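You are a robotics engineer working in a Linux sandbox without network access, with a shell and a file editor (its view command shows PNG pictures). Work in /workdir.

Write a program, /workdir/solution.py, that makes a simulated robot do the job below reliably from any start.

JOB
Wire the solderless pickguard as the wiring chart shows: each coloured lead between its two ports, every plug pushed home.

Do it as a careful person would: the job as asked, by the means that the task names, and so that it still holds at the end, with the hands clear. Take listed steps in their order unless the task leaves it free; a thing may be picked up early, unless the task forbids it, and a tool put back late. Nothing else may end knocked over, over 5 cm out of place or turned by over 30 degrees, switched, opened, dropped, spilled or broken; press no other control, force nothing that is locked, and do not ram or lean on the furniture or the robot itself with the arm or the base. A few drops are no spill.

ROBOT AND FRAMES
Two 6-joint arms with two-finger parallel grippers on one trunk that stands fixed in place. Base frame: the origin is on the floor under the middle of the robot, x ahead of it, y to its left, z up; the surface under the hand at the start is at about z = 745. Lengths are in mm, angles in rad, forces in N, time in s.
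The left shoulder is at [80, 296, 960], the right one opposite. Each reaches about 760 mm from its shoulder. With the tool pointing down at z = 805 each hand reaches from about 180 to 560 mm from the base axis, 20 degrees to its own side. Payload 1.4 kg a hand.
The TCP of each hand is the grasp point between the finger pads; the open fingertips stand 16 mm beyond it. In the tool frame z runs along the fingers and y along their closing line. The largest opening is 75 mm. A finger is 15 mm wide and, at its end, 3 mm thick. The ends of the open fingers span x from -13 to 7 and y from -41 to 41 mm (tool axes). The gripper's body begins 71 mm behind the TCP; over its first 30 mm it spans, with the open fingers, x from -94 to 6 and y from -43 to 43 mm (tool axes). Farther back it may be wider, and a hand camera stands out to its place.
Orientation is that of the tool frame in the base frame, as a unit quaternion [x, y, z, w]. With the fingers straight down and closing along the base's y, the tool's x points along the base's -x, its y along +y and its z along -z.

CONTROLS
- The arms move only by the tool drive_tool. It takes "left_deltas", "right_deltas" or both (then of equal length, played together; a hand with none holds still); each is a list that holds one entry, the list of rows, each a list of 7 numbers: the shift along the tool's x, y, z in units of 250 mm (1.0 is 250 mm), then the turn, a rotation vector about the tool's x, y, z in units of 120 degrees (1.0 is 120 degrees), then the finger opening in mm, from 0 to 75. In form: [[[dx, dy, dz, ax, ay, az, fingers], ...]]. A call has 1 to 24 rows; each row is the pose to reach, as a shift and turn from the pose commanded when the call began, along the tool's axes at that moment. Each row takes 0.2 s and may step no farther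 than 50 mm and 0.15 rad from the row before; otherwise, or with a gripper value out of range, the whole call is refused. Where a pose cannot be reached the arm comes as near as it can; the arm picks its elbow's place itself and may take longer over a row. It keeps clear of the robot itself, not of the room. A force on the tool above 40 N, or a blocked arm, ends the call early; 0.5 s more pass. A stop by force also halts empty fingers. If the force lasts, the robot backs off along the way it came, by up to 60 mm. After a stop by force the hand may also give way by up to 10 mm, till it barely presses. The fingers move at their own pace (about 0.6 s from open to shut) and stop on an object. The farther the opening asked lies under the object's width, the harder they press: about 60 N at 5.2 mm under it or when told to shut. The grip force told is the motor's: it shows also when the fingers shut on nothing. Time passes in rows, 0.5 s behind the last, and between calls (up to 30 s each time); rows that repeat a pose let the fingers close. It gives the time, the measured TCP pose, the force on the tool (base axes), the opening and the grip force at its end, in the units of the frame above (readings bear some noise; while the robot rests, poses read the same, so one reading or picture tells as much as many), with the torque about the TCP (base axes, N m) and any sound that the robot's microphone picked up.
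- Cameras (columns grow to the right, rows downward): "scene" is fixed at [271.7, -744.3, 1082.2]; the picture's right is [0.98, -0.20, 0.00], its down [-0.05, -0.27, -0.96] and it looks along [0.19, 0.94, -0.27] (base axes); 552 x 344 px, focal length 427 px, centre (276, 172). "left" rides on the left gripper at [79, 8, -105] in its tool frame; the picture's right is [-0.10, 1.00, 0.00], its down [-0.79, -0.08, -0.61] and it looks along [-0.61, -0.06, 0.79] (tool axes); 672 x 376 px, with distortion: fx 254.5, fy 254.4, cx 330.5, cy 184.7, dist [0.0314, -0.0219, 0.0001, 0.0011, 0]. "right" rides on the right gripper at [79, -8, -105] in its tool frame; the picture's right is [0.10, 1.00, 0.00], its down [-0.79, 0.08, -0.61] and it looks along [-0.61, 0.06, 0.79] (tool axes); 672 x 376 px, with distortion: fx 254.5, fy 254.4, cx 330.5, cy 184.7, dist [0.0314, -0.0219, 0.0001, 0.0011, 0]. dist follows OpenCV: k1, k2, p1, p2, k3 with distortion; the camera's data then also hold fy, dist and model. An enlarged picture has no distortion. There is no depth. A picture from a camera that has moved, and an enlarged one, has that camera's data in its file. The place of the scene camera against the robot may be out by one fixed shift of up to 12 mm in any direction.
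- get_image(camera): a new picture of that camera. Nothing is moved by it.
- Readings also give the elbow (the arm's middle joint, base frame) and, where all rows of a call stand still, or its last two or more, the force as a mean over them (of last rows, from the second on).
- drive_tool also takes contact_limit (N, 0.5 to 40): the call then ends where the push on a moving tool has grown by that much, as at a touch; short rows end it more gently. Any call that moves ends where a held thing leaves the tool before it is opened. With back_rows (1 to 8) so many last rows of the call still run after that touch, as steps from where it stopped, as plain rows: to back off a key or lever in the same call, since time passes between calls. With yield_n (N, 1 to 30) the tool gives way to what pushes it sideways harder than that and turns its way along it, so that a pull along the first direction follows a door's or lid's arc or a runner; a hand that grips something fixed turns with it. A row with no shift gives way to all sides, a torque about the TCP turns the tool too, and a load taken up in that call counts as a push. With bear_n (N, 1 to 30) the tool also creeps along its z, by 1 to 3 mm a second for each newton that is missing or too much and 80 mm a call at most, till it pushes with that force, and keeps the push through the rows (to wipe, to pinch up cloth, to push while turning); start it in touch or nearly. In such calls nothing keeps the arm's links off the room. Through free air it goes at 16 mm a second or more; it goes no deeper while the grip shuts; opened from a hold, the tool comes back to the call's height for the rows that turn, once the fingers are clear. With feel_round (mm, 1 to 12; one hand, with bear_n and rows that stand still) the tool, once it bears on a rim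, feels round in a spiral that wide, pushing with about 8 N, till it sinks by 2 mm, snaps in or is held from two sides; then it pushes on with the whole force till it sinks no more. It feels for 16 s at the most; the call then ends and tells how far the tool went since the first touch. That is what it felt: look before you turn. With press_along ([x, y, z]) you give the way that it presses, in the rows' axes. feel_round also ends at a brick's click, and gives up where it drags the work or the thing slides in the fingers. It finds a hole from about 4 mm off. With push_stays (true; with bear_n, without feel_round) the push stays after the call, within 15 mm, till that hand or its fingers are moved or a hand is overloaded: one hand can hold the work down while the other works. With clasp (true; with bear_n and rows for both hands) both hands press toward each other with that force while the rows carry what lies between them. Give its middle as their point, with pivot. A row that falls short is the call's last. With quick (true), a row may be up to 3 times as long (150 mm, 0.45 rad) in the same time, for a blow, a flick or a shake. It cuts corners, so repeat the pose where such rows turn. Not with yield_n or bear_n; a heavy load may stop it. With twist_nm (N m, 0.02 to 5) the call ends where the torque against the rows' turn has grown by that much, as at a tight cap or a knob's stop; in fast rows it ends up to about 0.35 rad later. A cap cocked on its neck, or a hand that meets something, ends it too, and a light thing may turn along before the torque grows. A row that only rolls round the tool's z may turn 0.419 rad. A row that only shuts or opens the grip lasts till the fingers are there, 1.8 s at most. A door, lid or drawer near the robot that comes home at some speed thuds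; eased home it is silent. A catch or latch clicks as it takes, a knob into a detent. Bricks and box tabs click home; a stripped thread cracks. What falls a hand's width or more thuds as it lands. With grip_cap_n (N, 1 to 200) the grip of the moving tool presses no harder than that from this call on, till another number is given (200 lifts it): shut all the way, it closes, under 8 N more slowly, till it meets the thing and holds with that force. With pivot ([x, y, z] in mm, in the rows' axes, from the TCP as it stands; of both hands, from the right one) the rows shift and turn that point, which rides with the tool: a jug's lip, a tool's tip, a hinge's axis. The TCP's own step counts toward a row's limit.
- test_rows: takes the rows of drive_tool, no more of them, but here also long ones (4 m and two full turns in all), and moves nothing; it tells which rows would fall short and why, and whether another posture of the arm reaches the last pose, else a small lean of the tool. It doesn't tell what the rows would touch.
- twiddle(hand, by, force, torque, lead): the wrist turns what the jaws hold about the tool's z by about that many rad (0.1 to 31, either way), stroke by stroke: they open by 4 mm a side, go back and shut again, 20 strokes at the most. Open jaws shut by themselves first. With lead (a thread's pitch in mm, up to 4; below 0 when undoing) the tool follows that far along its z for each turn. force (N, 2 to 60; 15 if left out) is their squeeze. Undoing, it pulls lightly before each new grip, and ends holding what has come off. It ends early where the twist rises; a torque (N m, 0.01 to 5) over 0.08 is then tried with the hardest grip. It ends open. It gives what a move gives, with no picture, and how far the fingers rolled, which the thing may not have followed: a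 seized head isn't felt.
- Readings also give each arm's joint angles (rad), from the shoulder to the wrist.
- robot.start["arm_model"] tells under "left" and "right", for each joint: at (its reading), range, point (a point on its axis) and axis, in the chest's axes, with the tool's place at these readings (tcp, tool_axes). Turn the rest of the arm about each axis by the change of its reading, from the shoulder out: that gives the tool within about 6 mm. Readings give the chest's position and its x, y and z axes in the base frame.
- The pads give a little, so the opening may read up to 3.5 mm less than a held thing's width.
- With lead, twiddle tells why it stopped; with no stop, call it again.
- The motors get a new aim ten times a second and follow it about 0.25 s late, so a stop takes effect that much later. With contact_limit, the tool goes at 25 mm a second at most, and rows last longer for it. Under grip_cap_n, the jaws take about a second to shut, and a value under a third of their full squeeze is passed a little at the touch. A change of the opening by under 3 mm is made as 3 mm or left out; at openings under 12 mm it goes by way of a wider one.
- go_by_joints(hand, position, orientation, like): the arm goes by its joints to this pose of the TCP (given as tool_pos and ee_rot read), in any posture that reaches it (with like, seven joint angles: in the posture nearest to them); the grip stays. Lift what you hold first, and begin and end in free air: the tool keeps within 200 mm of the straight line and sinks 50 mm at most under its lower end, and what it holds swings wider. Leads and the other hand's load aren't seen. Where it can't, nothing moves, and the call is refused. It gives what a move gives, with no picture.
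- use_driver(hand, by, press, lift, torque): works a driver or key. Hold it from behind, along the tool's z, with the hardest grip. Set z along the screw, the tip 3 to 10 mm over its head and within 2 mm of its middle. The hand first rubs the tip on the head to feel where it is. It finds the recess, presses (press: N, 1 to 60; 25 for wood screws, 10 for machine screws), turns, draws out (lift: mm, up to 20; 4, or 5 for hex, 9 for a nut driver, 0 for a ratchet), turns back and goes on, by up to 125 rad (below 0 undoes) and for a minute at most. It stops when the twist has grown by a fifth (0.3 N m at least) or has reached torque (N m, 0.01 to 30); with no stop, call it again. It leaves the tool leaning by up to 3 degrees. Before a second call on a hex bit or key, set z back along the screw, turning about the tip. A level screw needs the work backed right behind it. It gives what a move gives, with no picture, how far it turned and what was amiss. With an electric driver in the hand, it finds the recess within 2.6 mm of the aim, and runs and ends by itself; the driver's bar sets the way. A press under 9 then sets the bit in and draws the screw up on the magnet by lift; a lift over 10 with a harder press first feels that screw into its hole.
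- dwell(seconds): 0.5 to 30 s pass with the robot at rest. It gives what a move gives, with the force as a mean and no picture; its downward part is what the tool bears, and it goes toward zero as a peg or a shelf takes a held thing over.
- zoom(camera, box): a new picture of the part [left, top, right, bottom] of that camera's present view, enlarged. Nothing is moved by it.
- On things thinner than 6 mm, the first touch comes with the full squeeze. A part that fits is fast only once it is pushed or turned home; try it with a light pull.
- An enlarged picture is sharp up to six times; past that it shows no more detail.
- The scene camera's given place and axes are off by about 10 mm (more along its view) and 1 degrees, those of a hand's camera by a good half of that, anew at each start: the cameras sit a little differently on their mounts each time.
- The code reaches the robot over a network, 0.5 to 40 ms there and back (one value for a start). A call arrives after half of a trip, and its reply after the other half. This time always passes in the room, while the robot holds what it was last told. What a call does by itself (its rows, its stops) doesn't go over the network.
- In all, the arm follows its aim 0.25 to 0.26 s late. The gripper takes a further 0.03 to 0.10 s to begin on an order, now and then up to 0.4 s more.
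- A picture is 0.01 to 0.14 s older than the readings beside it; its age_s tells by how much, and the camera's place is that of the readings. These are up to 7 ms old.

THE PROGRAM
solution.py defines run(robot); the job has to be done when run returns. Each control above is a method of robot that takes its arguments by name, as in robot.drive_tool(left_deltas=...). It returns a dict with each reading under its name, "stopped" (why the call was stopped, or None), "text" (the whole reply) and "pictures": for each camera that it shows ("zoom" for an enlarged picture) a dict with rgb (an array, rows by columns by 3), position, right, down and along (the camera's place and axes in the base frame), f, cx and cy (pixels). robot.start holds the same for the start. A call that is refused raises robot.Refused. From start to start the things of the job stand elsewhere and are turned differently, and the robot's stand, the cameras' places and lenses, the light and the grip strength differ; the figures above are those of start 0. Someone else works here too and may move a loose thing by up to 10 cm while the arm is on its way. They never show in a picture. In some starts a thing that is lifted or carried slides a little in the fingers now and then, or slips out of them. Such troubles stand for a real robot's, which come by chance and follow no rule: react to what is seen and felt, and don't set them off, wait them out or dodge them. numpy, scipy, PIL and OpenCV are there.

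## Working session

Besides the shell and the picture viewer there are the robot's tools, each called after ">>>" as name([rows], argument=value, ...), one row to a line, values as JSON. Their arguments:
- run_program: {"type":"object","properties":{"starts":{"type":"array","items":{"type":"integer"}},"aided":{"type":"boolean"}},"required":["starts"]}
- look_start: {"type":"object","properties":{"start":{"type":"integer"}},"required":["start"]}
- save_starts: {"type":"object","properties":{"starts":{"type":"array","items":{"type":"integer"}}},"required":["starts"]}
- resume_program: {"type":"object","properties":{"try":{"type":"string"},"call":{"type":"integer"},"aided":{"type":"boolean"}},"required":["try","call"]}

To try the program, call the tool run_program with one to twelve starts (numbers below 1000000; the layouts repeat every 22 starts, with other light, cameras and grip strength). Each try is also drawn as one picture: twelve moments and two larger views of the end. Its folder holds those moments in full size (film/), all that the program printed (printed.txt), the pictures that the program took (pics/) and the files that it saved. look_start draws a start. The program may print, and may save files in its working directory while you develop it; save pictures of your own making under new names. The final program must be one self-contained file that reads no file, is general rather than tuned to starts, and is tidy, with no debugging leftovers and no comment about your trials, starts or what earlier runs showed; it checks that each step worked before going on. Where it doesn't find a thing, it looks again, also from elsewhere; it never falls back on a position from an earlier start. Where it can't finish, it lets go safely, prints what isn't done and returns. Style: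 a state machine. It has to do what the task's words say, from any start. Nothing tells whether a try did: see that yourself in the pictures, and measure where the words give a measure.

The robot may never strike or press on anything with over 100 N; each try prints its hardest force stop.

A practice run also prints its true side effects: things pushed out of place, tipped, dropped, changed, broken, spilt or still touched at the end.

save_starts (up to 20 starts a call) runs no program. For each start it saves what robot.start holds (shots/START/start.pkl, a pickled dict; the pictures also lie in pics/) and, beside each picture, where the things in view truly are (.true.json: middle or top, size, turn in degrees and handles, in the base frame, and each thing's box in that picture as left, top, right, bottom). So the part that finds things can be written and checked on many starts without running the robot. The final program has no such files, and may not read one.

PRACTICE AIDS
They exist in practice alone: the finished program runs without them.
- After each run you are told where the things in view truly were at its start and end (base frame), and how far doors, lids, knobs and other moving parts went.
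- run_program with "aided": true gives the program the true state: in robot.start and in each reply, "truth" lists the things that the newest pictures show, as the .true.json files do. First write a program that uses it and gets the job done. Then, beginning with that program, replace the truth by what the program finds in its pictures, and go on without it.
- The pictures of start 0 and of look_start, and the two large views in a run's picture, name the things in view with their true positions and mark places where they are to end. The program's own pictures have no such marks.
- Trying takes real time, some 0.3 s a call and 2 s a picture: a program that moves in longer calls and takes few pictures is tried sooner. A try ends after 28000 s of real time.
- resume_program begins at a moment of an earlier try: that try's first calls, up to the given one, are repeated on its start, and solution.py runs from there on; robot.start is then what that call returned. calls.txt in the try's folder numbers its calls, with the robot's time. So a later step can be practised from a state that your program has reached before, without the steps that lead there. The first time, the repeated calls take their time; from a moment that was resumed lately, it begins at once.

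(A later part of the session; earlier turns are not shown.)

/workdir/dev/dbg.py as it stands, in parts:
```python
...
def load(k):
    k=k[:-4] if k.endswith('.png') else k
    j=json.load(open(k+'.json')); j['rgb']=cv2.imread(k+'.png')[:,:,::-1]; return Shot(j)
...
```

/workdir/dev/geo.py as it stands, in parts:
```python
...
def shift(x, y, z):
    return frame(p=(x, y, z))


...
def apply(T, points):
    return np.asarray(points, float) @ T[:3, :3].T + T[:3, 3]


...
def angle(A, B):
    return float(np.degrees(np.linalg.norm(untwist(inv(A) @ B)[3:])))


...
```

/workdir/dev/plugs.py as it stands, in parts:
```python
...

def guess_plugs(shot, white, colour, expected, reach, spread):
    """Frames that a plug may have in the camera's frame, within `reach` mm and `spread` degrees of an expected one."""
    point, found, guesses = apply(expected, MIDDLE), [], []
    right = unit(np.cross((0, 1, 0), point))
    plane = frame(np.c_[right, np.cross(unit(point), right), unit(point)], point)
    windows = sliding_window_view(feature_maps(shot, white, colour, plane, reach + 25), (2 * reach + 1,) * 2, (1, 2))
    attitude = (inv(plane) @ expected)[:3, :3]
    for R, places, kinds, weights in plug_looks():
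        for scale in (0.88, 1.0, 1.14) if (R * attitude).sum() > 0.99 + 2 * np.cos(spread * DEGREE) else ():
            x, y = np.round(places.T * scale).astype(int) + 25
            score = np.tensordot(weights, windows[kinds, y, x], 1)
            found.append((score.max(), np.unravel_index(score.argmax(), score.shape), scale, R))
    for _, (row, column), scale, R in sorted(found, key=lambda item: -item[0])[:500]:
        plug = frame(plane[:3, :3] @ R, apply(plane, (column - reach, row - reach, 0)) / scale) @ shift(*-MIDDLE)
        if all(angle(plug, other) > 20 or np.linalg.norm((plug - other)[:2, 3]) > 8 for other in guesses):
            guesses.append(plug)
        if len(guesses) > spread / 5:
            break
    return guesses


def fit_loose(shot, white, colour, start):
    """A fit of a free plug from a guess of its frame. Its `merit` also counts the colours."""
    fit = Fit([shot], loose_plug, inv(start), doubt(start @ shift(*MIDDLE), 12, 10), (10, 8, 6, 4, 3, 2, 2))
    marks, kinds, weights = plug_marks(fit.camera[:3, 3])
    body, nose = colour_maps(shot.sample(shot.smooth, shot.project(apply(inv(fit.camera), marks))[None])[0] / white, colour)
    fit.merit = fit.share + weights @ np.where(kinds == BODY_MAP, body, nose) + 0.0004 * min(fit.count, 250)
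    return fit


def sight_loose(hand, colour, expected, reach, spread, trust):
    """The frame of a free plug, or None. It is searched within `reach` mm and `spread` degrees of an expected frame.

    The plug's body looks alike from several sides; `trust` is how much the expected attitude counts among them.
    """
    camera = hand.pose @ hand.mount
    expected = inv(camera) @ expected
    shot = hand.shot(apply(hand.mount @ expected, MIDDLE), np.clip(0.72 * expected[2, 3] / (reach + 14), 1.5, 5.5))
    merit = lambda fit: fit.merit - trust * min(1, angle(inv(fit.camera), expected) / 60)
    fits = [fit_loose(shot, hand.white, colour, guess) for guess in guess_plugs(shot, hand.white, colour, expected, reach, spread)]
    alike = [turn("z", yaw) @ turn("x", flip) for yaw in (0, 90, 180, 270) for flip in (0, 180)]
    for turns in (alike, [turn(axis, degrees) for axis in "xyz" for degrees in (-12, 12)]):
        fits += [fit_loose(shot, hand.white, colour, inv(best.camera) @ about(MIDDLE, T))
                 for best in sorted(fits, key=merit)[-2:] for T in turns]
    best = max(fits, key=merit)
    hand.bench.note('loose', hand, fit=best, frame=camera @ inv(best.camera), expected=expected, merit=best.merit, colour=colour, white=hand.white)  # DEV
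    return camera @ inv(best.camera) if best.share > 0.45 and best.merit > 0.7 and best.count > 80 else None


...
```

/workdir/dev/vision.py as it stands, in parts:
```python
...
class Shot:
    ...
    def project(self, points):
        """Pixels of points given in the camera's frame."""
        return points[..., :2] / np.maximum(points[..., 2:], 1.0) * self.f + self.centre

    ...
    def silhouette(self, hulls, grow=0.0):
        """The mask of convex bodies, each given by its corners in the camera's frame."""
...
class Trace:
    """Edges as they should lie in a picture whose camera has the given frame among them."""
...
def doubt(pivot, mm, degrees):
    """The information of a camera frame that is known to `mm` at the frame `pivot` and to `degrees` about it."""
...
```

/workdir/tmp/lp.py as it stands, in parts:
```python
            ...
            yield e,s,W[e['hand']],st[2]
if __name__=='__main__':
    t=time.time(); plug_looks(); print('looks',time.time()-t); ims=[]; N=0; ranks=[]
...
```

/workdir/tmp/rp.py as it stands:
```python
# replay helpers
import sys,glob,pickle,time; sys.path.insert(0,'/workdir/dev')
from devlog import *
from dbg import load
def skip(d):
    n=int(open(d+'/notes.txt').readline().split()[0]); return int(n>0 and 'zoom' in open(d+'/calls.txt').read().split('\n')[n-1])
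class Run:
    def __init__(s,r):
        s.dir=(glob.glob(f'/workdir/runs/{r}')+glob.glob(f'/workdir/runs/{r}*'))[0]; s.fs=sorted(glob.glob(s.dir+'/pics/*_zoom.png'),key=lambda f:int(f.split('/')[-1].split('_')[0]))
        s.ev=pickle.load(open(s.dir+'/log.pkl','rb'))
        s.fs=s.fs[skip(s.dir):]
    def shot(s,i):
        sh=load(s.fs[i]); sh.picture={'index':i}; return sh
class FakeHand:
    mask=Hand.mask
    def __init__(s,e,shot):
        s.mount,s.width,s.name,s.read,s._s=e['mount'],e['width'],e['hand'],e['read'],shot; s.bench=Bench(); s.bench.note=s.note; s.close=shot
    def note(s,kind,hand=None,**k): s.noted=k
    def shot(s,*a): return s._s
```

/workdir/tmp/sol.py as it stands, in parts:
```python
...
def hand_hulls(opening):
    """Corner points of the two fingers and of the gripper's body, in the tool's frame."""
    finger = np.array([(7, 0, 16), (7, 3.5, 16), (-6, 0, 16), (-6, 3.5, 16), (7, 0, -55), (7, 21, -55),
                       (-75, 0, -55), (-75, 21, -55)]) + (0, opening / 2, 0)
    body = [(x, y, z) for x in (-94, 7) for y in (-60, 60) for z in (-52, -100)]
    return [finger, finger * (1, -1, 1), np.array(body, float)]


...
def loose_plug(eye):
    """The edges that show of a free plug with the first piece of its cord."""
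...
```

```bash
cd /workdir; python - <<'EOF'
import json,glob
for s in sorted(int(p.split('/')[1]) for p in glob.glob('shots/*')):
    things={}
    for f in glob.glob(f'shots/{s}/pics/*.true.json'):
        j=json.load(open(f)); L=j if isinstance(j,list) else j.get('things',j)
        for t in L:
            p=t.get('middle') or t.get('top')
            if p: things[(t['name'],tuple(p))]=t
    odd=[k for k,t in things.items() if 'plug' in k[0] and abs(k[1][2]-758)>1.5]
    leads={k[0].split()[0]:k[1] for k in things if 'lead' in k[0]}
    print(s,len(things),odd,sorted(leads.items(),key=lambda i:i[1][1]) if s in(20,21,42) else sorted({v[2] for v in leads.values()}))
EOF
head -c 600 shots/20/pics/000_scene.true.json
```

```text
0 0 [] []
1 0 [] []
2 0 [] []
3 0 [] []
4 0 [] []
5 0 [] []
6 0 [] []
7 0 [] []
8 0 [] []
9 0 [] []
10 0 [] []
11 0 [] []
12 0 [] []
13 0 [] []
14 0 [] []
15 0 [] []
16 0 [] []
17 0 [] []
18 0 [] []
19 0 [] []
20 0 [] []
21 0 [] []
22 0 [] []
23 0 [] []
24 0 [] []
25 0 [] []
28 0 [] []
35 0 [] []
42 0 [] []
50 0 [] []
57 0 [] []
{"time_s": 0.0, "things": [{"name": "white lead", "centre": [370.0, 326.0, 759.0], "corners": [[298.0, 326.0, 765.0], [443.0, 326.0, 765.0], [443.0, 326.0, 765.0], [298.0, 326.0, 765.0]], "top_z": 765.0, "box": [129, 269, 228, 287]}, {"name": "white plug", "centre": [290.0, 326.0, 758.0], "size": [10.0, 12.0, 24.0], "yaw": 0.0, "tilt": 0, "foot_top_z": [746.0, 770.0], "box": [227, 279, 239, 296]}, {"name": "white plug", "centre": [450.0, 326.0, 758.0], "size": [10.0, 12.0, 24.0], "yaw": 180.0, "tilt": 0, "foot_top_z": [746.0, 770.0], "box": [119, 264, 130, 279]}, {"name": "yellow lead", "centr
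```

```bash
cd /workdir; python - <<'EOF'
import json,glob
for s in sorted(int(p.split('/')[1]) for p in glob.glob('shots/*')):
    things={}
    for f in glob.glob(f'shots/{s}/pics/*.true.json'):
        for t in json.load(open(f))['things']:
            p=t.get('centre')
            if p: things[(t['name'],tuple(p))]=t
    odd=[(k,t['tilt']) for k,t in things.items() if 'plug' in k[0] and abs(k[1][2]-758)>1.5]
    leads={k[0].split()[0]:k[1] for k in things if 'lead' in k[0]}
    print(s,len(things),odd,sorted(leads.items(),key=lambda i:i[1][1]) if s in(20,21,42) else (len(leads),sorted({v[2] for v in leads.values()})))
EOF
```

```text
0 16 [] (6, [759.0])
1 16 [] (6, [759.0])
2 16 [] (6, [759.0])
3 16 [] (6, [759.0])
4 16 [] (6, [759.0])
5 16 [] (6, [759.0])
6 16 [(('red plug', (350.0, 395.0, 745.0)), 90)] (6, [759.0, 760.0])
7 16 [] (6, [759.0])
8 16 [] (6, [759.0])
9 16 [] (6, [759.0])
10 16 [] (6, [759.0])
11 16 [] (6, [759.0])
12 16 [] (6, [759.0])
13 16 [] (6, [759.0])
14 16 [] (6, [759.0])
15 16 [] (6, [759.0])
16 16 [] (6, [759.0])
17 16 [] (6, [759.0])
18 16 [] (6, [759.0])
19 16 [] (6, [759.0])
20 16 [] [('green', (370.0, -236.0, 759.0)), ('orange', (370.0, -160.0, 759.0)), ('yellow', (370.0, 250.0, 759.0)), ('blue', (370.0, 288.0, 759.0)), ('white', (370.0, 326.0, 759.0)), ('red', (370.0, 364.0, 759.0))]
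21 16 [] [('green', (420.0, -386.0, 759.0)), ('orange', (420.0, -310.0, 759.0)), ('yellow', (420.0, 100.0, 759.0)), ('blue', (420.0, 138.0, 759.0)), ('white', (420.0, 176.0, 759.0)), ('red', (420.0, 214.0, 759.0))]
22 16 [] (6, [759.0])
23 16 [] (6, [759.0])
24 16 [] (6, [759.0])
25 16 [] (6, [759.0])
28 16 [(('red plug', (350.0, 395.0, 745.0)), 90)] (6, [759.0, 760.0])
35 16 [] (6, [759.0])
42 16 [] [('green', (370.0, -236.0, 759.0)), ('orange', (370.0, -160.0, 759.0)), ('yellow', (370.0, 250.0, 759.0)), ('blue', (370.0, 288.0, 759.0)), ('white', (370.0, 326.0, 759.0)), ('red', (370.0, 364.0, 759.0))]
50 16 [(('red plug', (350.0, 395.0, 745.0)), 90)] (6, [759.0, 760.0])
57 16 [] (6, [759.0])
```

```bash
cd /workdir; python - <<'EOF'
import cv2,numpy as np
rows=[]
for s in (20,21):
    rows.append(np.hstack([cv2.resize(cv2.imread(f'shots/{s}/pics/000_{c}.png'),(806,451),interpolation=cv2.INTER_CUBIC) for c in('right','scene')]))
cv2.imwrite('tmp/m.png',np.vstack(rows))
EOF
```

```text
(no output)
```

View /workdir/tmp/m.png

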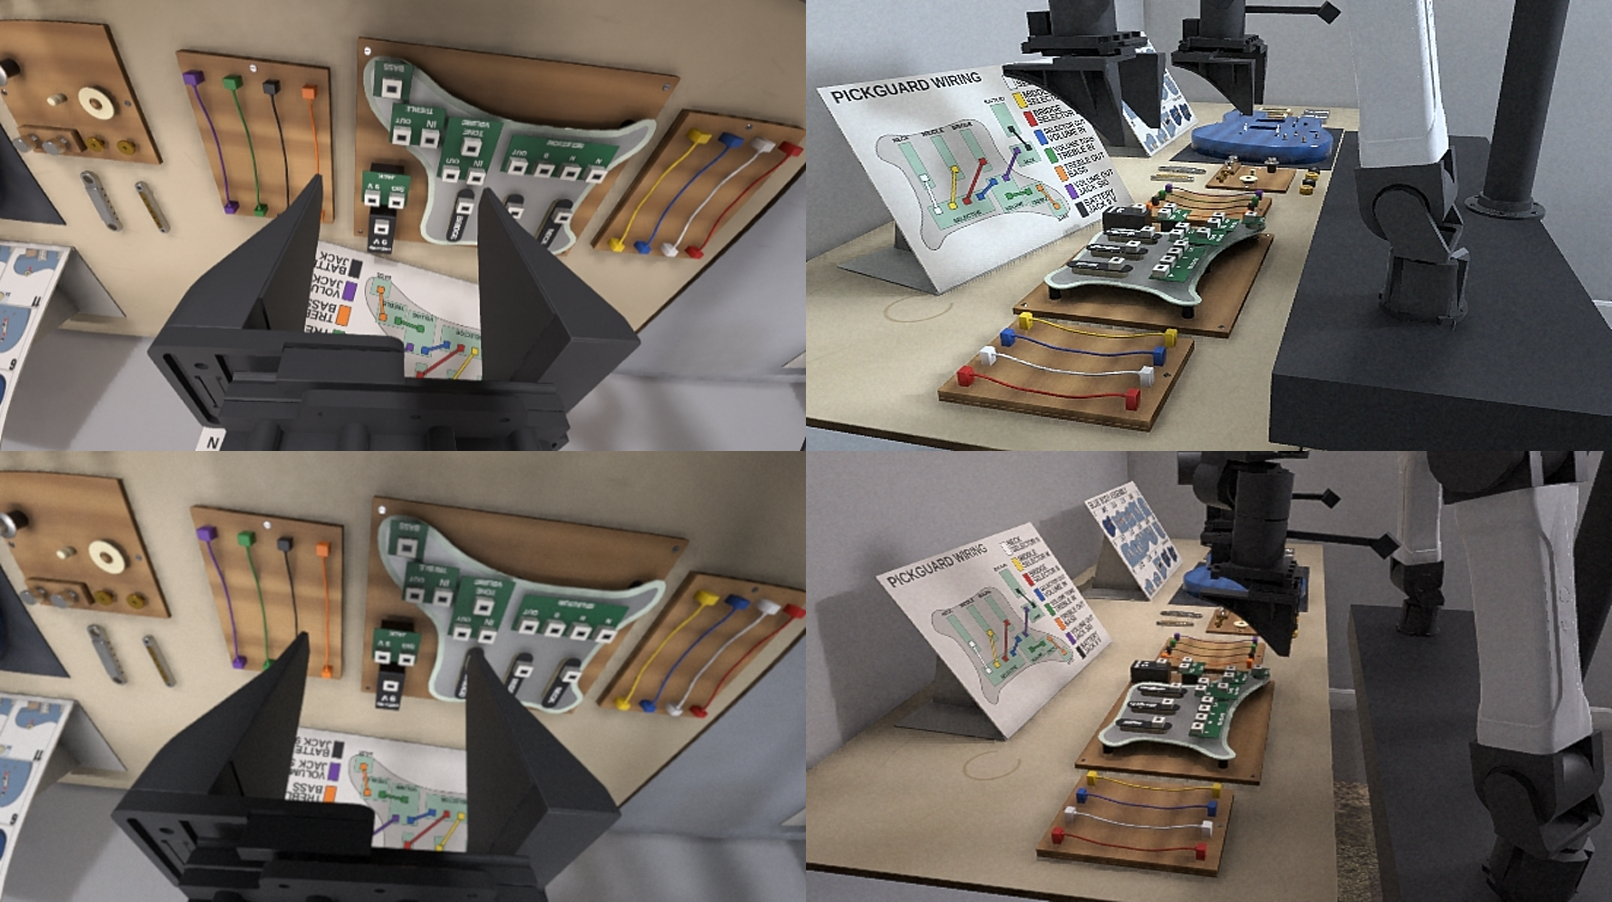

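```bash
cd /workdir/dev; python - <<'EOF'
s=open('plugs.py').read()
s=s.replace("""    fit = Fit([shot], loose_plug, inv(start), doubt(start @ shift(*MIDDLE), 12, 10), (10, 8, 6, 4, 3, 2, 2))
""","""    reaches = np.geomspace(max(10, 2.4 * shot.f / start[2, 3]), 2, 7).round()
    fit = Fit([shot], loose_plug, inv(start), doubt(start @ shift(*MIDDLE), 12, 10), (*reaches, 2))
""")
s=s.replace("""    fits = [fit_loose(shot, hand.white, colour, guess) for guess in guess_plugs(shot, hand.white, colour, expected, reach, spread)]
""","""    guesses = guess_plugs(shot, hand.white, colour, expected, reach, spread)
    guesses += [shift(*(apply(guess, MIDDLE) - apply(expected, MIDDLE))) @ expected for guess in (expected, *guesses[:2])]
    fits = [fit_loose(shot, hand.white, colour, guess) for guess in guesses]
""")
open('plugs.py','w').write(s)
EOF
cd ../tmp; cat > tr.py <<'EOF'
# re-run sight_loose on the logged cases: tr.py run [pics]
from rp import *
def draw(s,fit,txt):
    im=s.rgb[:,:,::-1].copy(); t=Trace(s,loose_plug(fit.camera[:3,3]),fit.camera); c=s.project(apply(inv(fit.camera),MIDDLE)); k=300/(44*s.f/apply(inv(fit.camera),MIDDLE)[2])
    M=np.array([[k,0,150-k*c[0]],[0,k,150-k*c[1]]]); im=cv2.warpAffine(im,M,(300,300),flags=cv2.INTER_CUBIC); im=(255*(im/255.)**.7).astype(np.uint8)
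    for p in t.pixels[::2]: cv2.circle(im,tuple(((p-c)*k+150).round().astype(int)),1,(255,0,255),-1)
    cv2.putText(im,txt,(3,14),0,.42,(0,255,255),1); return im
if __name__=='__main__':
  ims=[]
  for a in sys.argv[1:]:
    r,_,ii=a.partition(':'); R=Run(r); ii=[int(i) for i in ii.split(',') if i]
    for e in R.ev:
        if e['kind']=='loose' and e['pics'] and (not ii or e['pics'][0] in ii):
            s=R.shot(e['pics'][0]); s.covered=s.silhouette([apply(inv(e['mount']),x) for x in hand_hulls(e['width'])],1.2*s.f/145)
            h=FakeHand(e,s); h.pose=e['pose']; h.white=e['white']; args=e.get('args') or ((10,40,.15) if s.f/e['expected'][2,3]>6 else (34,180,.05)); t=time.time()
            F=sight_loose(h,e['colour'],e['pose']@e['mount']@e['expected'],*args); b=h.noted['fit']
            print(r,e['pics'],args,'old %.2f %.2f new %.2f %.2f'%(e['share'],e['merit'],b.share,b.merit),'diff %.0f deg'%angle(b.camera,e['camera']),(inv(b.camera)-inv(e['camera']))[:3,3],'%.1fs'%(time.time()-t))
            if ii or angle(b.camera,e['camera'])>6: ims.append(draw(s,b,f"{r[-7:]}:{e['pics'][0]} {b.share:.2f} {b.merit:.2f}"))
  while len(ims)%5 or not ims: ims.append(np.zeros((300,300,3),np.uint8))
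  cv2.imwrite('m.png',np.vstack([np.hstack(ims[k:k+5]) for k in range(0,min(20,len(ims)),5)]))
EOF
python tr.py 027_start6 027_start13
```

```text
027_start6 [16] (34, 180, 0.05) old 0.77 1.19 new 0.77 1.19 diff 0 deg [ 0.01  0.01 -0.05] 3.8s
027_start6 [17] (34, 180, 0.05) old 0.81 1.21 new 0.81 1.21 diff 0 deg [ 0.    0.01 -0.04] 3.2s
027_start6 [18] (10, 40, 0.15) old 0.80 1.21 new 0.80 1.21 diff 0 deg [-0.   -0.    0.01] 0.7s
027_start6 [19] (10, 40, 0.15) old 0.84 1.20 new 0.84 1.20 diff 0 deg [ 0.   -0.    0.01] 0.7s
027_start6 [20] (10, 40, 0.15) old 0.85 1.23 new 0.85 1.23 diff 0 deg [ 0. -0.  0.] 0.7s
027_start6 [21] (10, 40, 0.15) old 0.61 1.01 new 0.81 1.18 diff 37 deg [-0.38 -1.4  -0.37] 0.7s
027_start6 [22] (10, 40, 0.15) old 0.84 1.21 new 0.84 1.20 diff 0 deg [-0.   -0.    0.02] 0.7s
027_start6 [23] (10, 40, 0.15) old 0.41 0.87 new 0.81 1.18 diff 16 deg [  0.52   3.45 -28.5 ] 0.7s
027_start6 [26] (34, 180, 0.05) old 0.75 1.18 new 0.75 1.18 diff 0 deg [ 0.02  0.04 -0.23] 2.9s
027_start6 [27] (34, 180, 0.05) old 0.71 1.11 new 0.71 1.11 diff 0 deg [-0.01  0.05 -0.16] 2.8s
027_start6 [28] (10, 40, 0.15) old 0.82 1.25 new 0.82 1.25 diff 0 deg [ 0.    0.   -0.01] 0.6s
027_start6 [29] (10, 40, 0.15) old 0.60 1.01 new 0.86 1.24 diff 35 deg [ 0.04 -1.07 -3.16] 0.6s
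027_start6 [30] (10, 40, 0.15) old 0.81 1.19 new 0.82 1.19 diff 0 deg [ 0.01 -0.    0.01] 0.6s
027_start6 [31] (10, 40, 0.15) old 0.47 0.88 new 0.82 1.19 diff 32 deg [  0.36   4.54 -20.59] 0.6s
027_start6 [32] (10, 40, 0.15) old 0.78 1.12 new 0.69 1.04 diff 7 deg [ 0.2   0.14 -3.31] 0.6s
027_start6 [33] (10, 40, 0.15) old 0.80 1.16 new 0.80 1.16 diff 0 deg [ 0.   -0.01  0.01] 0.7s
027_start6 [34] (10, 40, 0.15) old 0.79 1.15 new 0.79 1.15 diff 0 deg [ 0.    0.   -0.03] 0.7s
027_start6 [35] (10, 40, 0.15) old 0.79 1.14 new 0.79 1.14 diff 0 deg [-0.  0.  0.] 0.8s
027_start6 [38] (34, 180, 0.05) old 0.75 1.14 new 0.75 1.14 diff 0 deg [-0.01 -0.05  0.18] 3.2s
027_start6 [41] (34, 180, 0.05) old 0.82 1.20 new 0.82 1.20 diff 0 deg [ 0.02  0.01 -0.11] 3.2s
027_start6 [42] (34, 180, 0.05) old 0.82 1.15 new 0.82 1.15 diff 0 deg [ 0.  0. -0.] 3.1s
027_start6 [43] (10, 40, 0.15) old 0.82 1.18 new 0.82 1.18 diff 0 deg [-0.  0. -0.] 0.6s
027_start6 [44] (10, 40, 0.15) old 0.85 1.20 new 0.85 1.20 diff 0 deg [ 0.  0. -0.] 0.6s
027_start6 [45] (10, 40, 0.15) old 0.57 0.98 new 0.85 1.22 diff 38 deg [  0.07   5.35 -23.62] 0.7s
027_start6 [46] (10, 40, 0.15) old 0.81 1.16 new 0.81 1.16 diff 0 deg [ 0.    0.   -0.03] 0.7s
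027_start6 [47] (10, 40, 0.15) old 0.81 1.17 new 0.81 1.18 diff 0 deg [-0.  0. -0.] 0.7s
027_start6 [48] (10, 40, 0.15) old 0.80 1.12 new 0.80 1.12 diff 0 deg [-0.   -0.    0.01] 0.7s
027_start6 [49] (10, 40, 0.15) old 0.79 1.15 new 0.79 1.15 diff 0 deg [ 0.    0.   -0.01] 0.7s
027_start6 [50] (10, 40, 0.15) old 0.79 1.10 new 0.79 1.10 diff 0 deg [-0.    0.   -0.01] 0.7s
027_start13 [18] (10, 40, 0.15) old 0.70 1.11 new 0.77 1.20 diff 55 deg [ 2.45 -8.39 -0.19] 0.6s
027_start13 [19] (34, 180, 0.05) old 0.73 1.08 new 0.73 1.08 diff 0 deg [ 0.    0.   -0.05] 3.1s
027_start13 [20] (34, 180, 0.05) old 0.97 0.98 new 0.54 0.60 diff 87 deg [21.57  0.32 47.72] 3.0s
027_start13 [23] (34, 180, 0.05) old 0.64 1.05 new 0.64 1.05 diff 0 deg [-0.   -0.03  0.1 ] 3.1s
027_start13 [24] (10, 40, 0.15) old 0.66 1.01 new 0.62 1.00 diff 3 deg [ 0.02 -0.07 -0.44] 0.7s
027_start13 [25] (10, 40, 0.15) old 0.68 1.03 new 0.68 1.03 diff 0 deg [-0. -0. -0.] 0.7s
027_start13 [27] (34, 180, 0.05) old 0.59 0.92 new 0.59 0.93 diff 0 deg [-0.01  0.01 -0.08] 3.1s
027_start13 [30] (34, 180, 0.05) old 0.58 0.94 new 0.60 0.91 diff 174 deg [ -4.67  -2.92 -11.67] 3.0s
027_start13 [33] (34, 180, 0.05) old 0.42 0.50 new 0.41 0.49 diff 95 deg [-0.63  1.84 -0.58] 2.8s
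027_start13 [34] (34, 180, 0.05) old 0.84 1.22 new 0.34 0.71 diff 137 deg [ -4.52   4.92 -42.45] 2.7s
027_start13 [37] (34, 180, 0.05) old 0.78 1.08 new 0.77 1.07 diff 0 deg [-0.01  0.07 -0.14] 2.9s
```

```bash
cd /workdir; ls; wc -l dev/*.py; cat solution.py; cat dev/head.txt
```

```text
dev
old
pics
runs
shots
solution.py
start0
tmp
  124 dev/bench.py
   18 dev/dbg.py
   77 dev/devlog.py
  131 dev/geo.py
  250 dev/hand.py
  272 dev/machine.py
  192 dev/model.py
  191 dev/pair.py
  117 dev/plan.py
  163 dev/plugs.py
  222 dev/skills.py
  151 dev/vision.py
   64 dev/xp.py
 1972 total
import sys; sys.path.insert(0,'/workdir/dev')
from devlog import *
def hook(kind,job,state):
    if kind=='trouble':
        scene(job,(0,0,200),1.0)
        if sum(job.setbacks.values())>=3: raise StopIteration
    elif state is State.CHOOSE:
        x,y=inv(job.bench.base)[:2,3]
        o=['purple'] if x<395 else ['red']
        job.planner.order=lambda: o
    elif state in (State.LOWER,State.LIFT): scene(job,(0,0,200),1.0)
def run(robot): launch(robot,hook)
"""Wire the solderless pickguard as its chart shows.

The hand cameras find the board, and fix each hand's true pose against it. One hand draws a plug
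from the rack and lifts the lead; the other catches the hanging plug. Both plugs are then lined up
by sight and pushed home, one after the other. At the end every plug is looked at once more.
"""
```

```bash
cd /workdir; cat dev/geo.py dev/model.py
```

```text
import heapq
import re
from collections import Counter
from contextlib import contextmanager
from enum import Enum
from functools import lru_cache, partial
from itertools import product

import cv2
import numpy as np
from numpy.lib.stride_tricks import sliding_window_view
from scipy.optimize import linear_sum_assignment
from scipy.spatial.distance import cdist
from scipy.spatial.transform import Rotation as Rot

# ---------------------------------------------------------------------------
# Frames
# ---------------------------------------------------------------------------

DEGREE = np.pi / 180


def frame(R=None, p=(0, 0, 0)):
    T = np.eye(4)
    if R is not None:
        T[:3, :3] = R
    T[:3, 3] = p
    return T


def shift(x, y, z):
    return frame(p=(x, y, z))


def turn(axis, degrees):
    return frame(Rot.from_euler(axis, degrees, degrees=True).as_matrix())


def about(point, T):
    """The same motion, about another point than the origin."""
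    return shift(*point) @ T @ shift(*-point)


def inv(T):
    return frame(T[:3, :3].T, -T[:3, :3].T @ T[:3, 3])


def apply(T, points):
    return np.asarray(points, float) @ T[:3, :3].T + T[:3, 3]


def twist(x):
    """The frame of a shift x[:3] and a rotation vector x[3:]."""
    return frame(Rot.from_rotvec(x[3:]).as_matrix(), x[:3])


def untwist(T):
    return np.r_[T[:3, 3], Rot.from_matrix(T[:3, :3]).as_rotvec()]


def blend(A, B, s):
    return A @ twist(untwist(inv(A) @ B) * s)


def unit(v):
    return v / np.maximum(np.linalg.norm(v, axis=-1, keepdims=True), 1e-9)


def angle(A, B):
    return float(np.degrees(np.linalg.norm(untwist(inv(A) @ B)[3:])))


class Chain:
    """The six moving joints of one arm, in the base frame."""

    def __init__(self, model, reading):
        chest = frame(np.array(reading["chest axes"]).T, reading["chest position"])
        self.used = [i for i, (lo, hi) in enumerate(model["range"]) if hi > lo]
        self.at = np.array(model["at"])[self.used]
        self.low, self.high = np.array(model["range"])[self.used].T
        self.points = apply(chest, np.array(model["point"])[self.used])
        self.axes = unit(np.array(model["axis"])[self.used] @ chest[:3, :3].T)
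        tool = Rot.from_matrix(np.array(model["tool_axes"]).T).as_matrix()
        self.tool = chest @ frame(tool, model["tcp"])
        self.cross = [np.cross(np.eye(3), a) for a in self.axes]

    def links(self, q):
        """The tool's frame, and a point and the direction of each joint's axis."""
        T, points, axes = np.eye(4), [], []
        for point, axis, K, a in zip(self.points, self.axes, self.cross, q - self.at):
            points.append(apply(T, point))
            axes.append(T[:3, :3] @ axis)
            R = np.eye(3) + np.sin(a) * K + (1 - np.cos(a)) * K @ K
            T = T @ frame(R, point - R @ point)
        return T @ self.tool, np.array(points), np.array(axes)

    def forward(self, q):
        """The tool's frame, and its Jacobian in base axes."""
        T, points, axes = self.links(q)
        return T, np.vstack([np.cross(axes, T[:3, 3] - points).T, axes.T])

    def inverse(self, goal, q):
        """The joint angles, starting from q, that come nearest to a tool frame, and whether they reach it."""
        scale = np.array([1, 1, 1, 200, 200, 200])
        for _ in range(25):
            T, J = self.forward(q)
            miss = np.r_[goal[:3, 3] - T[:3, 3], Rot.from_matrix(goal[:3, :3] @ T[:3, :3].T).as_rotvec()] * scale
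            if np.linalg.norm(miss) < 0.005:
                return q, True
            J = J * scale[:, None]
            step = np.linalg.solve(J.T @ J + 4 * np.eye(6), J.T @ miss)
            q = np.clip(q + step * min(1, 0.4 / np.abs(step).max()), self.low, self.high)
        return q, False

    def room(self, goal, q):
        """How far the joints are from their ends, and the elbow from straight, in rad; negative if out of reach."""
        q, reached = self.inverse(goal, q)
        return min(*(q - self.low), *(self.high - q), q[2] - 0.45) if reached else -1.0

    def faults(self, q):
        """How the usual faults of a soft arm shift and turn the tool, in its own axes: one column each."""
        T, points, axes = self.links(q)
        masses = [(1.2, (points[1] + points[2]) / 2, 2), (1.2, (points[2] + points[3]) / 2, 3),
                  (0.5, points[3], 4), (1.0, apply(T, (-44, 0, -110)), 6)]
        torque = sum(kg * (np.cross(at - points, (0, 0, -0.00981)) * axes).sum(1) * (np.arange(6) < carriers)
                     for kg, at, carriers in masses)
        to_tool = np.kron(np.eye(2), T[:3, :3].T)
        J = to_tool @ np.vstack([np.cross(axes, T[:3, 3] - points).T, axes.T]) * DEGREE
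        stand = to_tool @ np.block([[np.eye(3), -np.cross(np.eye(3), T[:3, 3] - (420, 0, 780))], [np.zeros((3, 3)), np.eye(3)]])
        return np.hstack([J * 1.5, J * torque * (0, 0.15, 0.25, 0.7, 1, 1), J * (q - self.at) * 0.3,
                          stand * (12, 12, 12, DEGREE, DEGREE, 3 * DEGREE), np.diag([4, 4, 4, DEGREE, DEGREE, DEGREE])])
from geo import *

# ---------------------------------------------------------------------------
# The parts, in mm. The board's frame has its origin on the bench top, midway
# between the two racks, with x along the racked leads and z up.
# ---------------------------------------------------------------------------

PORTS = {
    "SELECTOR N": (-37, 99), "SELECTOR M": (-37, 71), "SELECTOR B": (-37, 43), "SELECTOR OUT": (-37, 15),
    "NECK": (20, 90), "MIDDLE": (20, 32), "BRIDGE": (20, -26),
    "VOLUME IN": (-20, -24), "VOLUME OUT": (-20, -52), "VOLUME TONE": (-53, -38),
    "TREBLE IN": (-57, -81), "TREBLE OUT": (-57, -109), "BASS": (-101, -123),
    "JACK SIG": (22, -106), "JACK 9V": (22, -134), "BATTERY": (64, -120),
}
CHART = {
    "white": ("NECK", "SELECTOR N"), "yellow": ("MIDDLE", "SELECTOR M"), "red": ("BRIDGE", "SELECTOR B"),
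    "blue": ("SELECTOR OUT", "VOLUME IN"), "green": ("VOLUME TONE", "TREBLE IN"), "orange": ("TREBLE OUT", "BASS"),
    "purple": ("VOLUME OUT", "JACK SIG"), "black": ("BATTERY", "JACK 9V"),
}
COLOURS = {
    "white": (0.93, 0.93, 0.97), "yellow": (0.99, 0.82, 0.19), "red": (0.69, 0.19, 0.17), "blue": (0.22, 0.36, 0.68),
    "green": (0.26, 0.47, 0.25), "orange": (0.93, 0.49, 0.17), "purple": (0.43, 0.26, 0.53),
    "black": (0.22, 0.18, 0.17), "wood": (0.74, 0.57, 0.41),
}
CIRCUIT_BOARDS = [(-68, -26, 2, 112), (-79, -11, -65, -11), (-86, -46, -121, -69), (-120, -90, -140, -106),
                  (-9, 33, -147, -93)]
RACK_ROWS, RACK_ENDS = (205, 243, 281, 319, -205, -243, -281, -319), (-80, 80)
PORT_TOP, DECK, RACK_TOP, BASE_TOP = 57.1, 46.65, 14.0, 10.0
RACK_HOLES = {f"rack {x:+d} {y:+d}": (x, y) for y in RACK_ROWS for x in RACK_ENDS}
HOLES = {**{name: np.array([*xy, PORT_TOP]) for name, xy in PORTS.items()},
         **{name: np.array([*xy, RACK_TOP]) for name, xy in RACK_HOLES.items()}}

# A plug's frame lies under its body, with x toward the cord and the nose down.
NOSE, BODY, CORD = 7.0, 17.0, 147.5
BOOT, MIDDLE = np.array([7.5, 0.0, 12.0]), np.array([0.0, 0.0, 8.5])

DARK, LIGHT, ANY = (0.33, 0.33, 0.33), (-0.33, -0.33, -0.33), (0.0, 0.0, 0.0)
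GREEN, WHITE, WOOD = (1.0, -0.4, 0.0), (-0.7, 0.3, -0.3), (-0.6, 0.0, 1.2)
UP = np.array([0.0, 0.0, 1.0])


class Edges:
    """Points along edges. One shows where the eye is before its face `front` and behind its face `back`.

    `out` points away from the part, `round` is the edge's radius, and `colour` weighs the change of
    red, green and blue on the way out.
    """

    FIELDS = ("point", "along", "out", "front", "back", "round", "colour")

    def __init__(self, *arrays):
        for name, array in zip(self.FIELDS, arrays):
            setattr(self, name, np.asarray(array, float))

    def __len__(self):
        return len(self.point)

    def __getitem__(self, which):
        return Edges(*(getattr(self, name)[which] for name in self.FIELDS))

    @classmethod
    def join(cls, parts):
        return cls(*(np.concatenate([getattr(part, name) for part in parts]) for name in cls.FIELDS))

    @classmethod
    def line(cls, a, b, out, colour, step, front=None, back=None, radius=0.0):
        a, b = np.array(a, float), np.array(b, float)
        n = max(1, round(np.linalg.norm(b - a) / step))
        points = a + (np.arange(n)[:, None] + 0.5) / n * (b - a)
        same = (unit(b - a), out, np.zeros(3) if front is None else front, np.zeros(3) if back is None else back)
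        return cls(points, *(np.tile(v, (n, 1)) for v in same), np.full(n, radius), np.tile(colour, (n, 1)))

    @classmethod
    def rim(cls, x0, x1, y0, y1, z, colour, step, margin, side=0):
        """A level rectangle: all of it (side 0), or where its walls are hidden (1) or seen (-1)."""
        parts = []
        for a, b, out in (((x0, y0 + margin), (x0, y1 - margin), (-1, 0, 0)), ((x1, y0 + margin), (x1, y1 - margin), (1, 0, 0)),
                          ((x0 + margin, y0), (x1 - margin, y0), (0, -1, 0)), ((x0 + margin, y1), (x1 - margin, y1), (0, 1, 0))):
            parts.append(cls.line((*a, z), (*b, z), out, colour, step, UP, side * np.array(out)))
        return cls.join(parts)

    @classmethod
    def box(cls, bounds, colour, step, radius=0.0, margin=0.7):
        """The outline of a box, from whichever side it is seen."""
        ends = np.reshape(bounds, (3, 2)) + [radius, -radius]
        parts = []
        for k in range(3):
            i, j = (k + 1) % 3, (k + 2) % 3
            for si, sj in ((0, 0), (0, 1), (1, 0), (1, 1)):
                a, b = np.zeros(3), np.zeros(3)
                a[[i, j, k]] = ends[i, si], ends[j, sj], ends[k, 0] + margin
                b[[i, j, k]] = ends[i, si], ends[j, sj], ends[k, 1] - margin
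                m, n = np.eye(3)[i] * (2 * si - 1), np.eye(3)[j] * (2 * sj - 1)
                if b[k] > a[k]:
                    parts += [cls.line(a, b, m + n, colour, step, f, g, radius) for f, g in ((m, n), (n, m))]
        return cls.join(parts)

    def moved(self, T):
        R = T[:3, :3].T
        return Edges(apply(T, self.point), self.along @ R, self.out @ R, self.front @ R, self.back @ R,
                     self.round, self.colour)

    def seen_from(self, eye):
        view = eye - self.point
        return self[((self.front * view).sum(1) >= 0) & ((self.back * view).sum(1) <= 0)]


def behind(points, eye, boxes, gap=1.5):
    """Which points have one of the boxes (rows of x0, x1, y0, y1, z0, z1) between them and the eye."""
    ray = eye - points + 1e-6
    start = (points + unit(ray) * gap)[:, None]
    t0, t1 = (boxes[:, 0::2] - start) / ray[:, None], (boxes[:, 1::2] - start) / ray[:, None]
    return (np.maximum(t0, t1).min(2) > np.maximum(np.minimum(t0, t1).max(2), 0)).any(1)


def board_model():
    """The edges of the fixed parts, and the boxes that may hide them."""
    edges, boxes = [], []
    for x, y in PORTS.values():
        boxes.append((x - 7.35, x + 7.35, y - 8.35, y + 8.35, DECK - 0.6, PORT_TOP))
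        edges.append(Edges.box(boxes[-1], WHITE, 2.2, 0.6))
        edges.append(Edges.rim(x - 2.7, x + 2.7, y - 4.03, y + 4.03, PORT_TOP + 0.2, DARK, 0.9, 0.7))
    for x, y in RACK_HOLES.values():
        edges.append(Edges.rim(x - 3.25, x + 3.25, y - 4.75, y + 4.75, RACK_TOP, DARK, 1.2, 1.0))
    for outline in CIRCUIT_BOARDS:
        boxes.append((*outline, DECK - 1.6, DECK))
        edges.append(Edges.box(boxes[-1], GREEN, 3.5, margin=1.5))
    for name in ("NECK", "MIDDLE", "BRIDGE"):
        y = PORTS[name][1]
        boxes.append((5, 79, y - 9, y + 9, DECK - 12, DECK))
        for s, x in ((-1, 10.8), (1, 73.2)):
            edges.append(Edges.line((11, y + 10 * s, DECK), (73, y + 10 * s, DECK), (0, s, 0), DARK, 4, UP, (0, s, 0)))
            for a in np.linspace(-1.3, 1.3, 8):
                out = np.array([s * np.cos(a), np.sin(a), 0])
                mid, half = (x, y, DECK) + 10 * out, np.cross(UP, out)
                edges.append(Edges.line(mid - half, mid + half, out, DARK, 4, UP, out))
    boxes.append((52, 117, -137, -103, BASE_TOP, DECK))
    edges.append(Edges.box(boxes[-1], DARK, 4, 1.0))
    for outline, top in (((-130, 122, -160, 160), BASE_TOP), ((-100, 100, 188, 336), RACK_TOP),
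                         ((-100, 100, -336, -188), RACK_TOP)):
        boxes.append((*outline, 0, top))
        edges += [Edges.rim(*outline, top, WOOD, 4, 3, 1), Edges.rim(*outline, top, LIGHT, 4, 3, -1)]
    boxes += [(-75, 92, -68, 118, 31, 34), (-5, 29, -137, -103, BASE_TOP, DECK - 2)]
    return Edges.join(edges), np.array(boxes, float)


def finger_edges(opening):
    """The outline of the fingertips as the hand's camera sees it, in the tool's frame."""
    parts = []
    for s in (-1, 1):
        y = s * opening / 2
        parts += [Edges.line((5, y, 16), (-4, y, 16), (0, -s, 0), DARK, 0.8),
                  Edges.line((-7, y + s * 0.1, 14), (-25, y + s * 0.1, -5), (0, -s, 0), DARK, 2),
                  Edges.line((6, y + s * 3.45, 13), (6, y + s * 7.1, -8), (0, s, 0), DARK, 1.2),
                  Edges.line((6.5, y + s * 0.7, 15.5), (6.5, y + s * 2.3, 15.5), (1, 0, 1), DARK, 0.25)]
    return Edges.join(parts)


def hand_hulls(opening):
    """Corner points of the two fingers and of the gripper's body, in the tool's frame."""
    finger = np.array([(7, 0, 16), (7, 3.5, 16), (-6, 0, 16), (-6, 3.5, 16), (7, 0, -55), (7, 21, -55),
                       (-75, 0, -55), (-75, 21, -55)]) + (0, opening / 2, 0)
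    body = [(x, y, z) for x in (-94, 7) for y in (-60, 60) for z in (-52, -100)]
    return [finger, finger * (1, -1, 1), np.array(body, float)]


def hand_points(opening):
    """Points all over a gripper and its camera, in the tool's frame."""
    fingers = [(x, side * (opening / 2 + y), 16 - back) for back in range(0, 71, 14) for side in (-1, 1)
               for x in np.linspace(7, -6 - back, 2 + back // 14) for y in (0, 3.5 + back / 4)]
    boxes = np.mgrid[-94:9:17, -51:52:17, -200:-55:18], np.mgrid[24:100:18, -34:35:17, -135:-80:18]
    return np.vstack([fingers, *(box.reshape(3, -1).T for box in boxes)])


PLUG_BODY = Edges.join([Edges.box((-5, 5, -6, 6, 0, BODY - 0.2), ANY, 0.45, 1.0, 0.2),
                        Edges.rim(-4.45, 4.45, -5.45, 5.45, BODY, ANY, 0.45, 0.6, -1)])
PLUG_NOSE = Edges.box((-2, 2, -3.5, 3.5, -NOSE, 0), ANY, 0.25, 0.4, 0.3)


def standing_plug(eye):
    """The edges that show of a plug whose nose is in a hole."""
    return PLUG_BODY.seen_from(eye)


def loose_plug(eye):
    """The edges that show of a free plug with the first piece of its cord."""
    side = unit(np.cross((1, 0, 0), eye - BOOT))
    cord = [Edges.line(BOOT + (a, 0, 0), BOOT + (b, 0, 0), s * side, ANY, 0.5, radius=radius)
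            for s in (-1, 1) for a, b, radius in ((-2, 0, 1.75), (2, 9, 1.1))]
    edges = Edges.join([PLUG_NOSE.seen_from(eye), *cord])
    hidden = behind(edges.point + unit(edges.out) * edges.round[:, None], eye, np.array([(-4.8, 4.8, -5.8, 5.8, 0, BODY)]), 0.1)
    return Edges.join([standing_plug(eye), edges[~hidden]])
```

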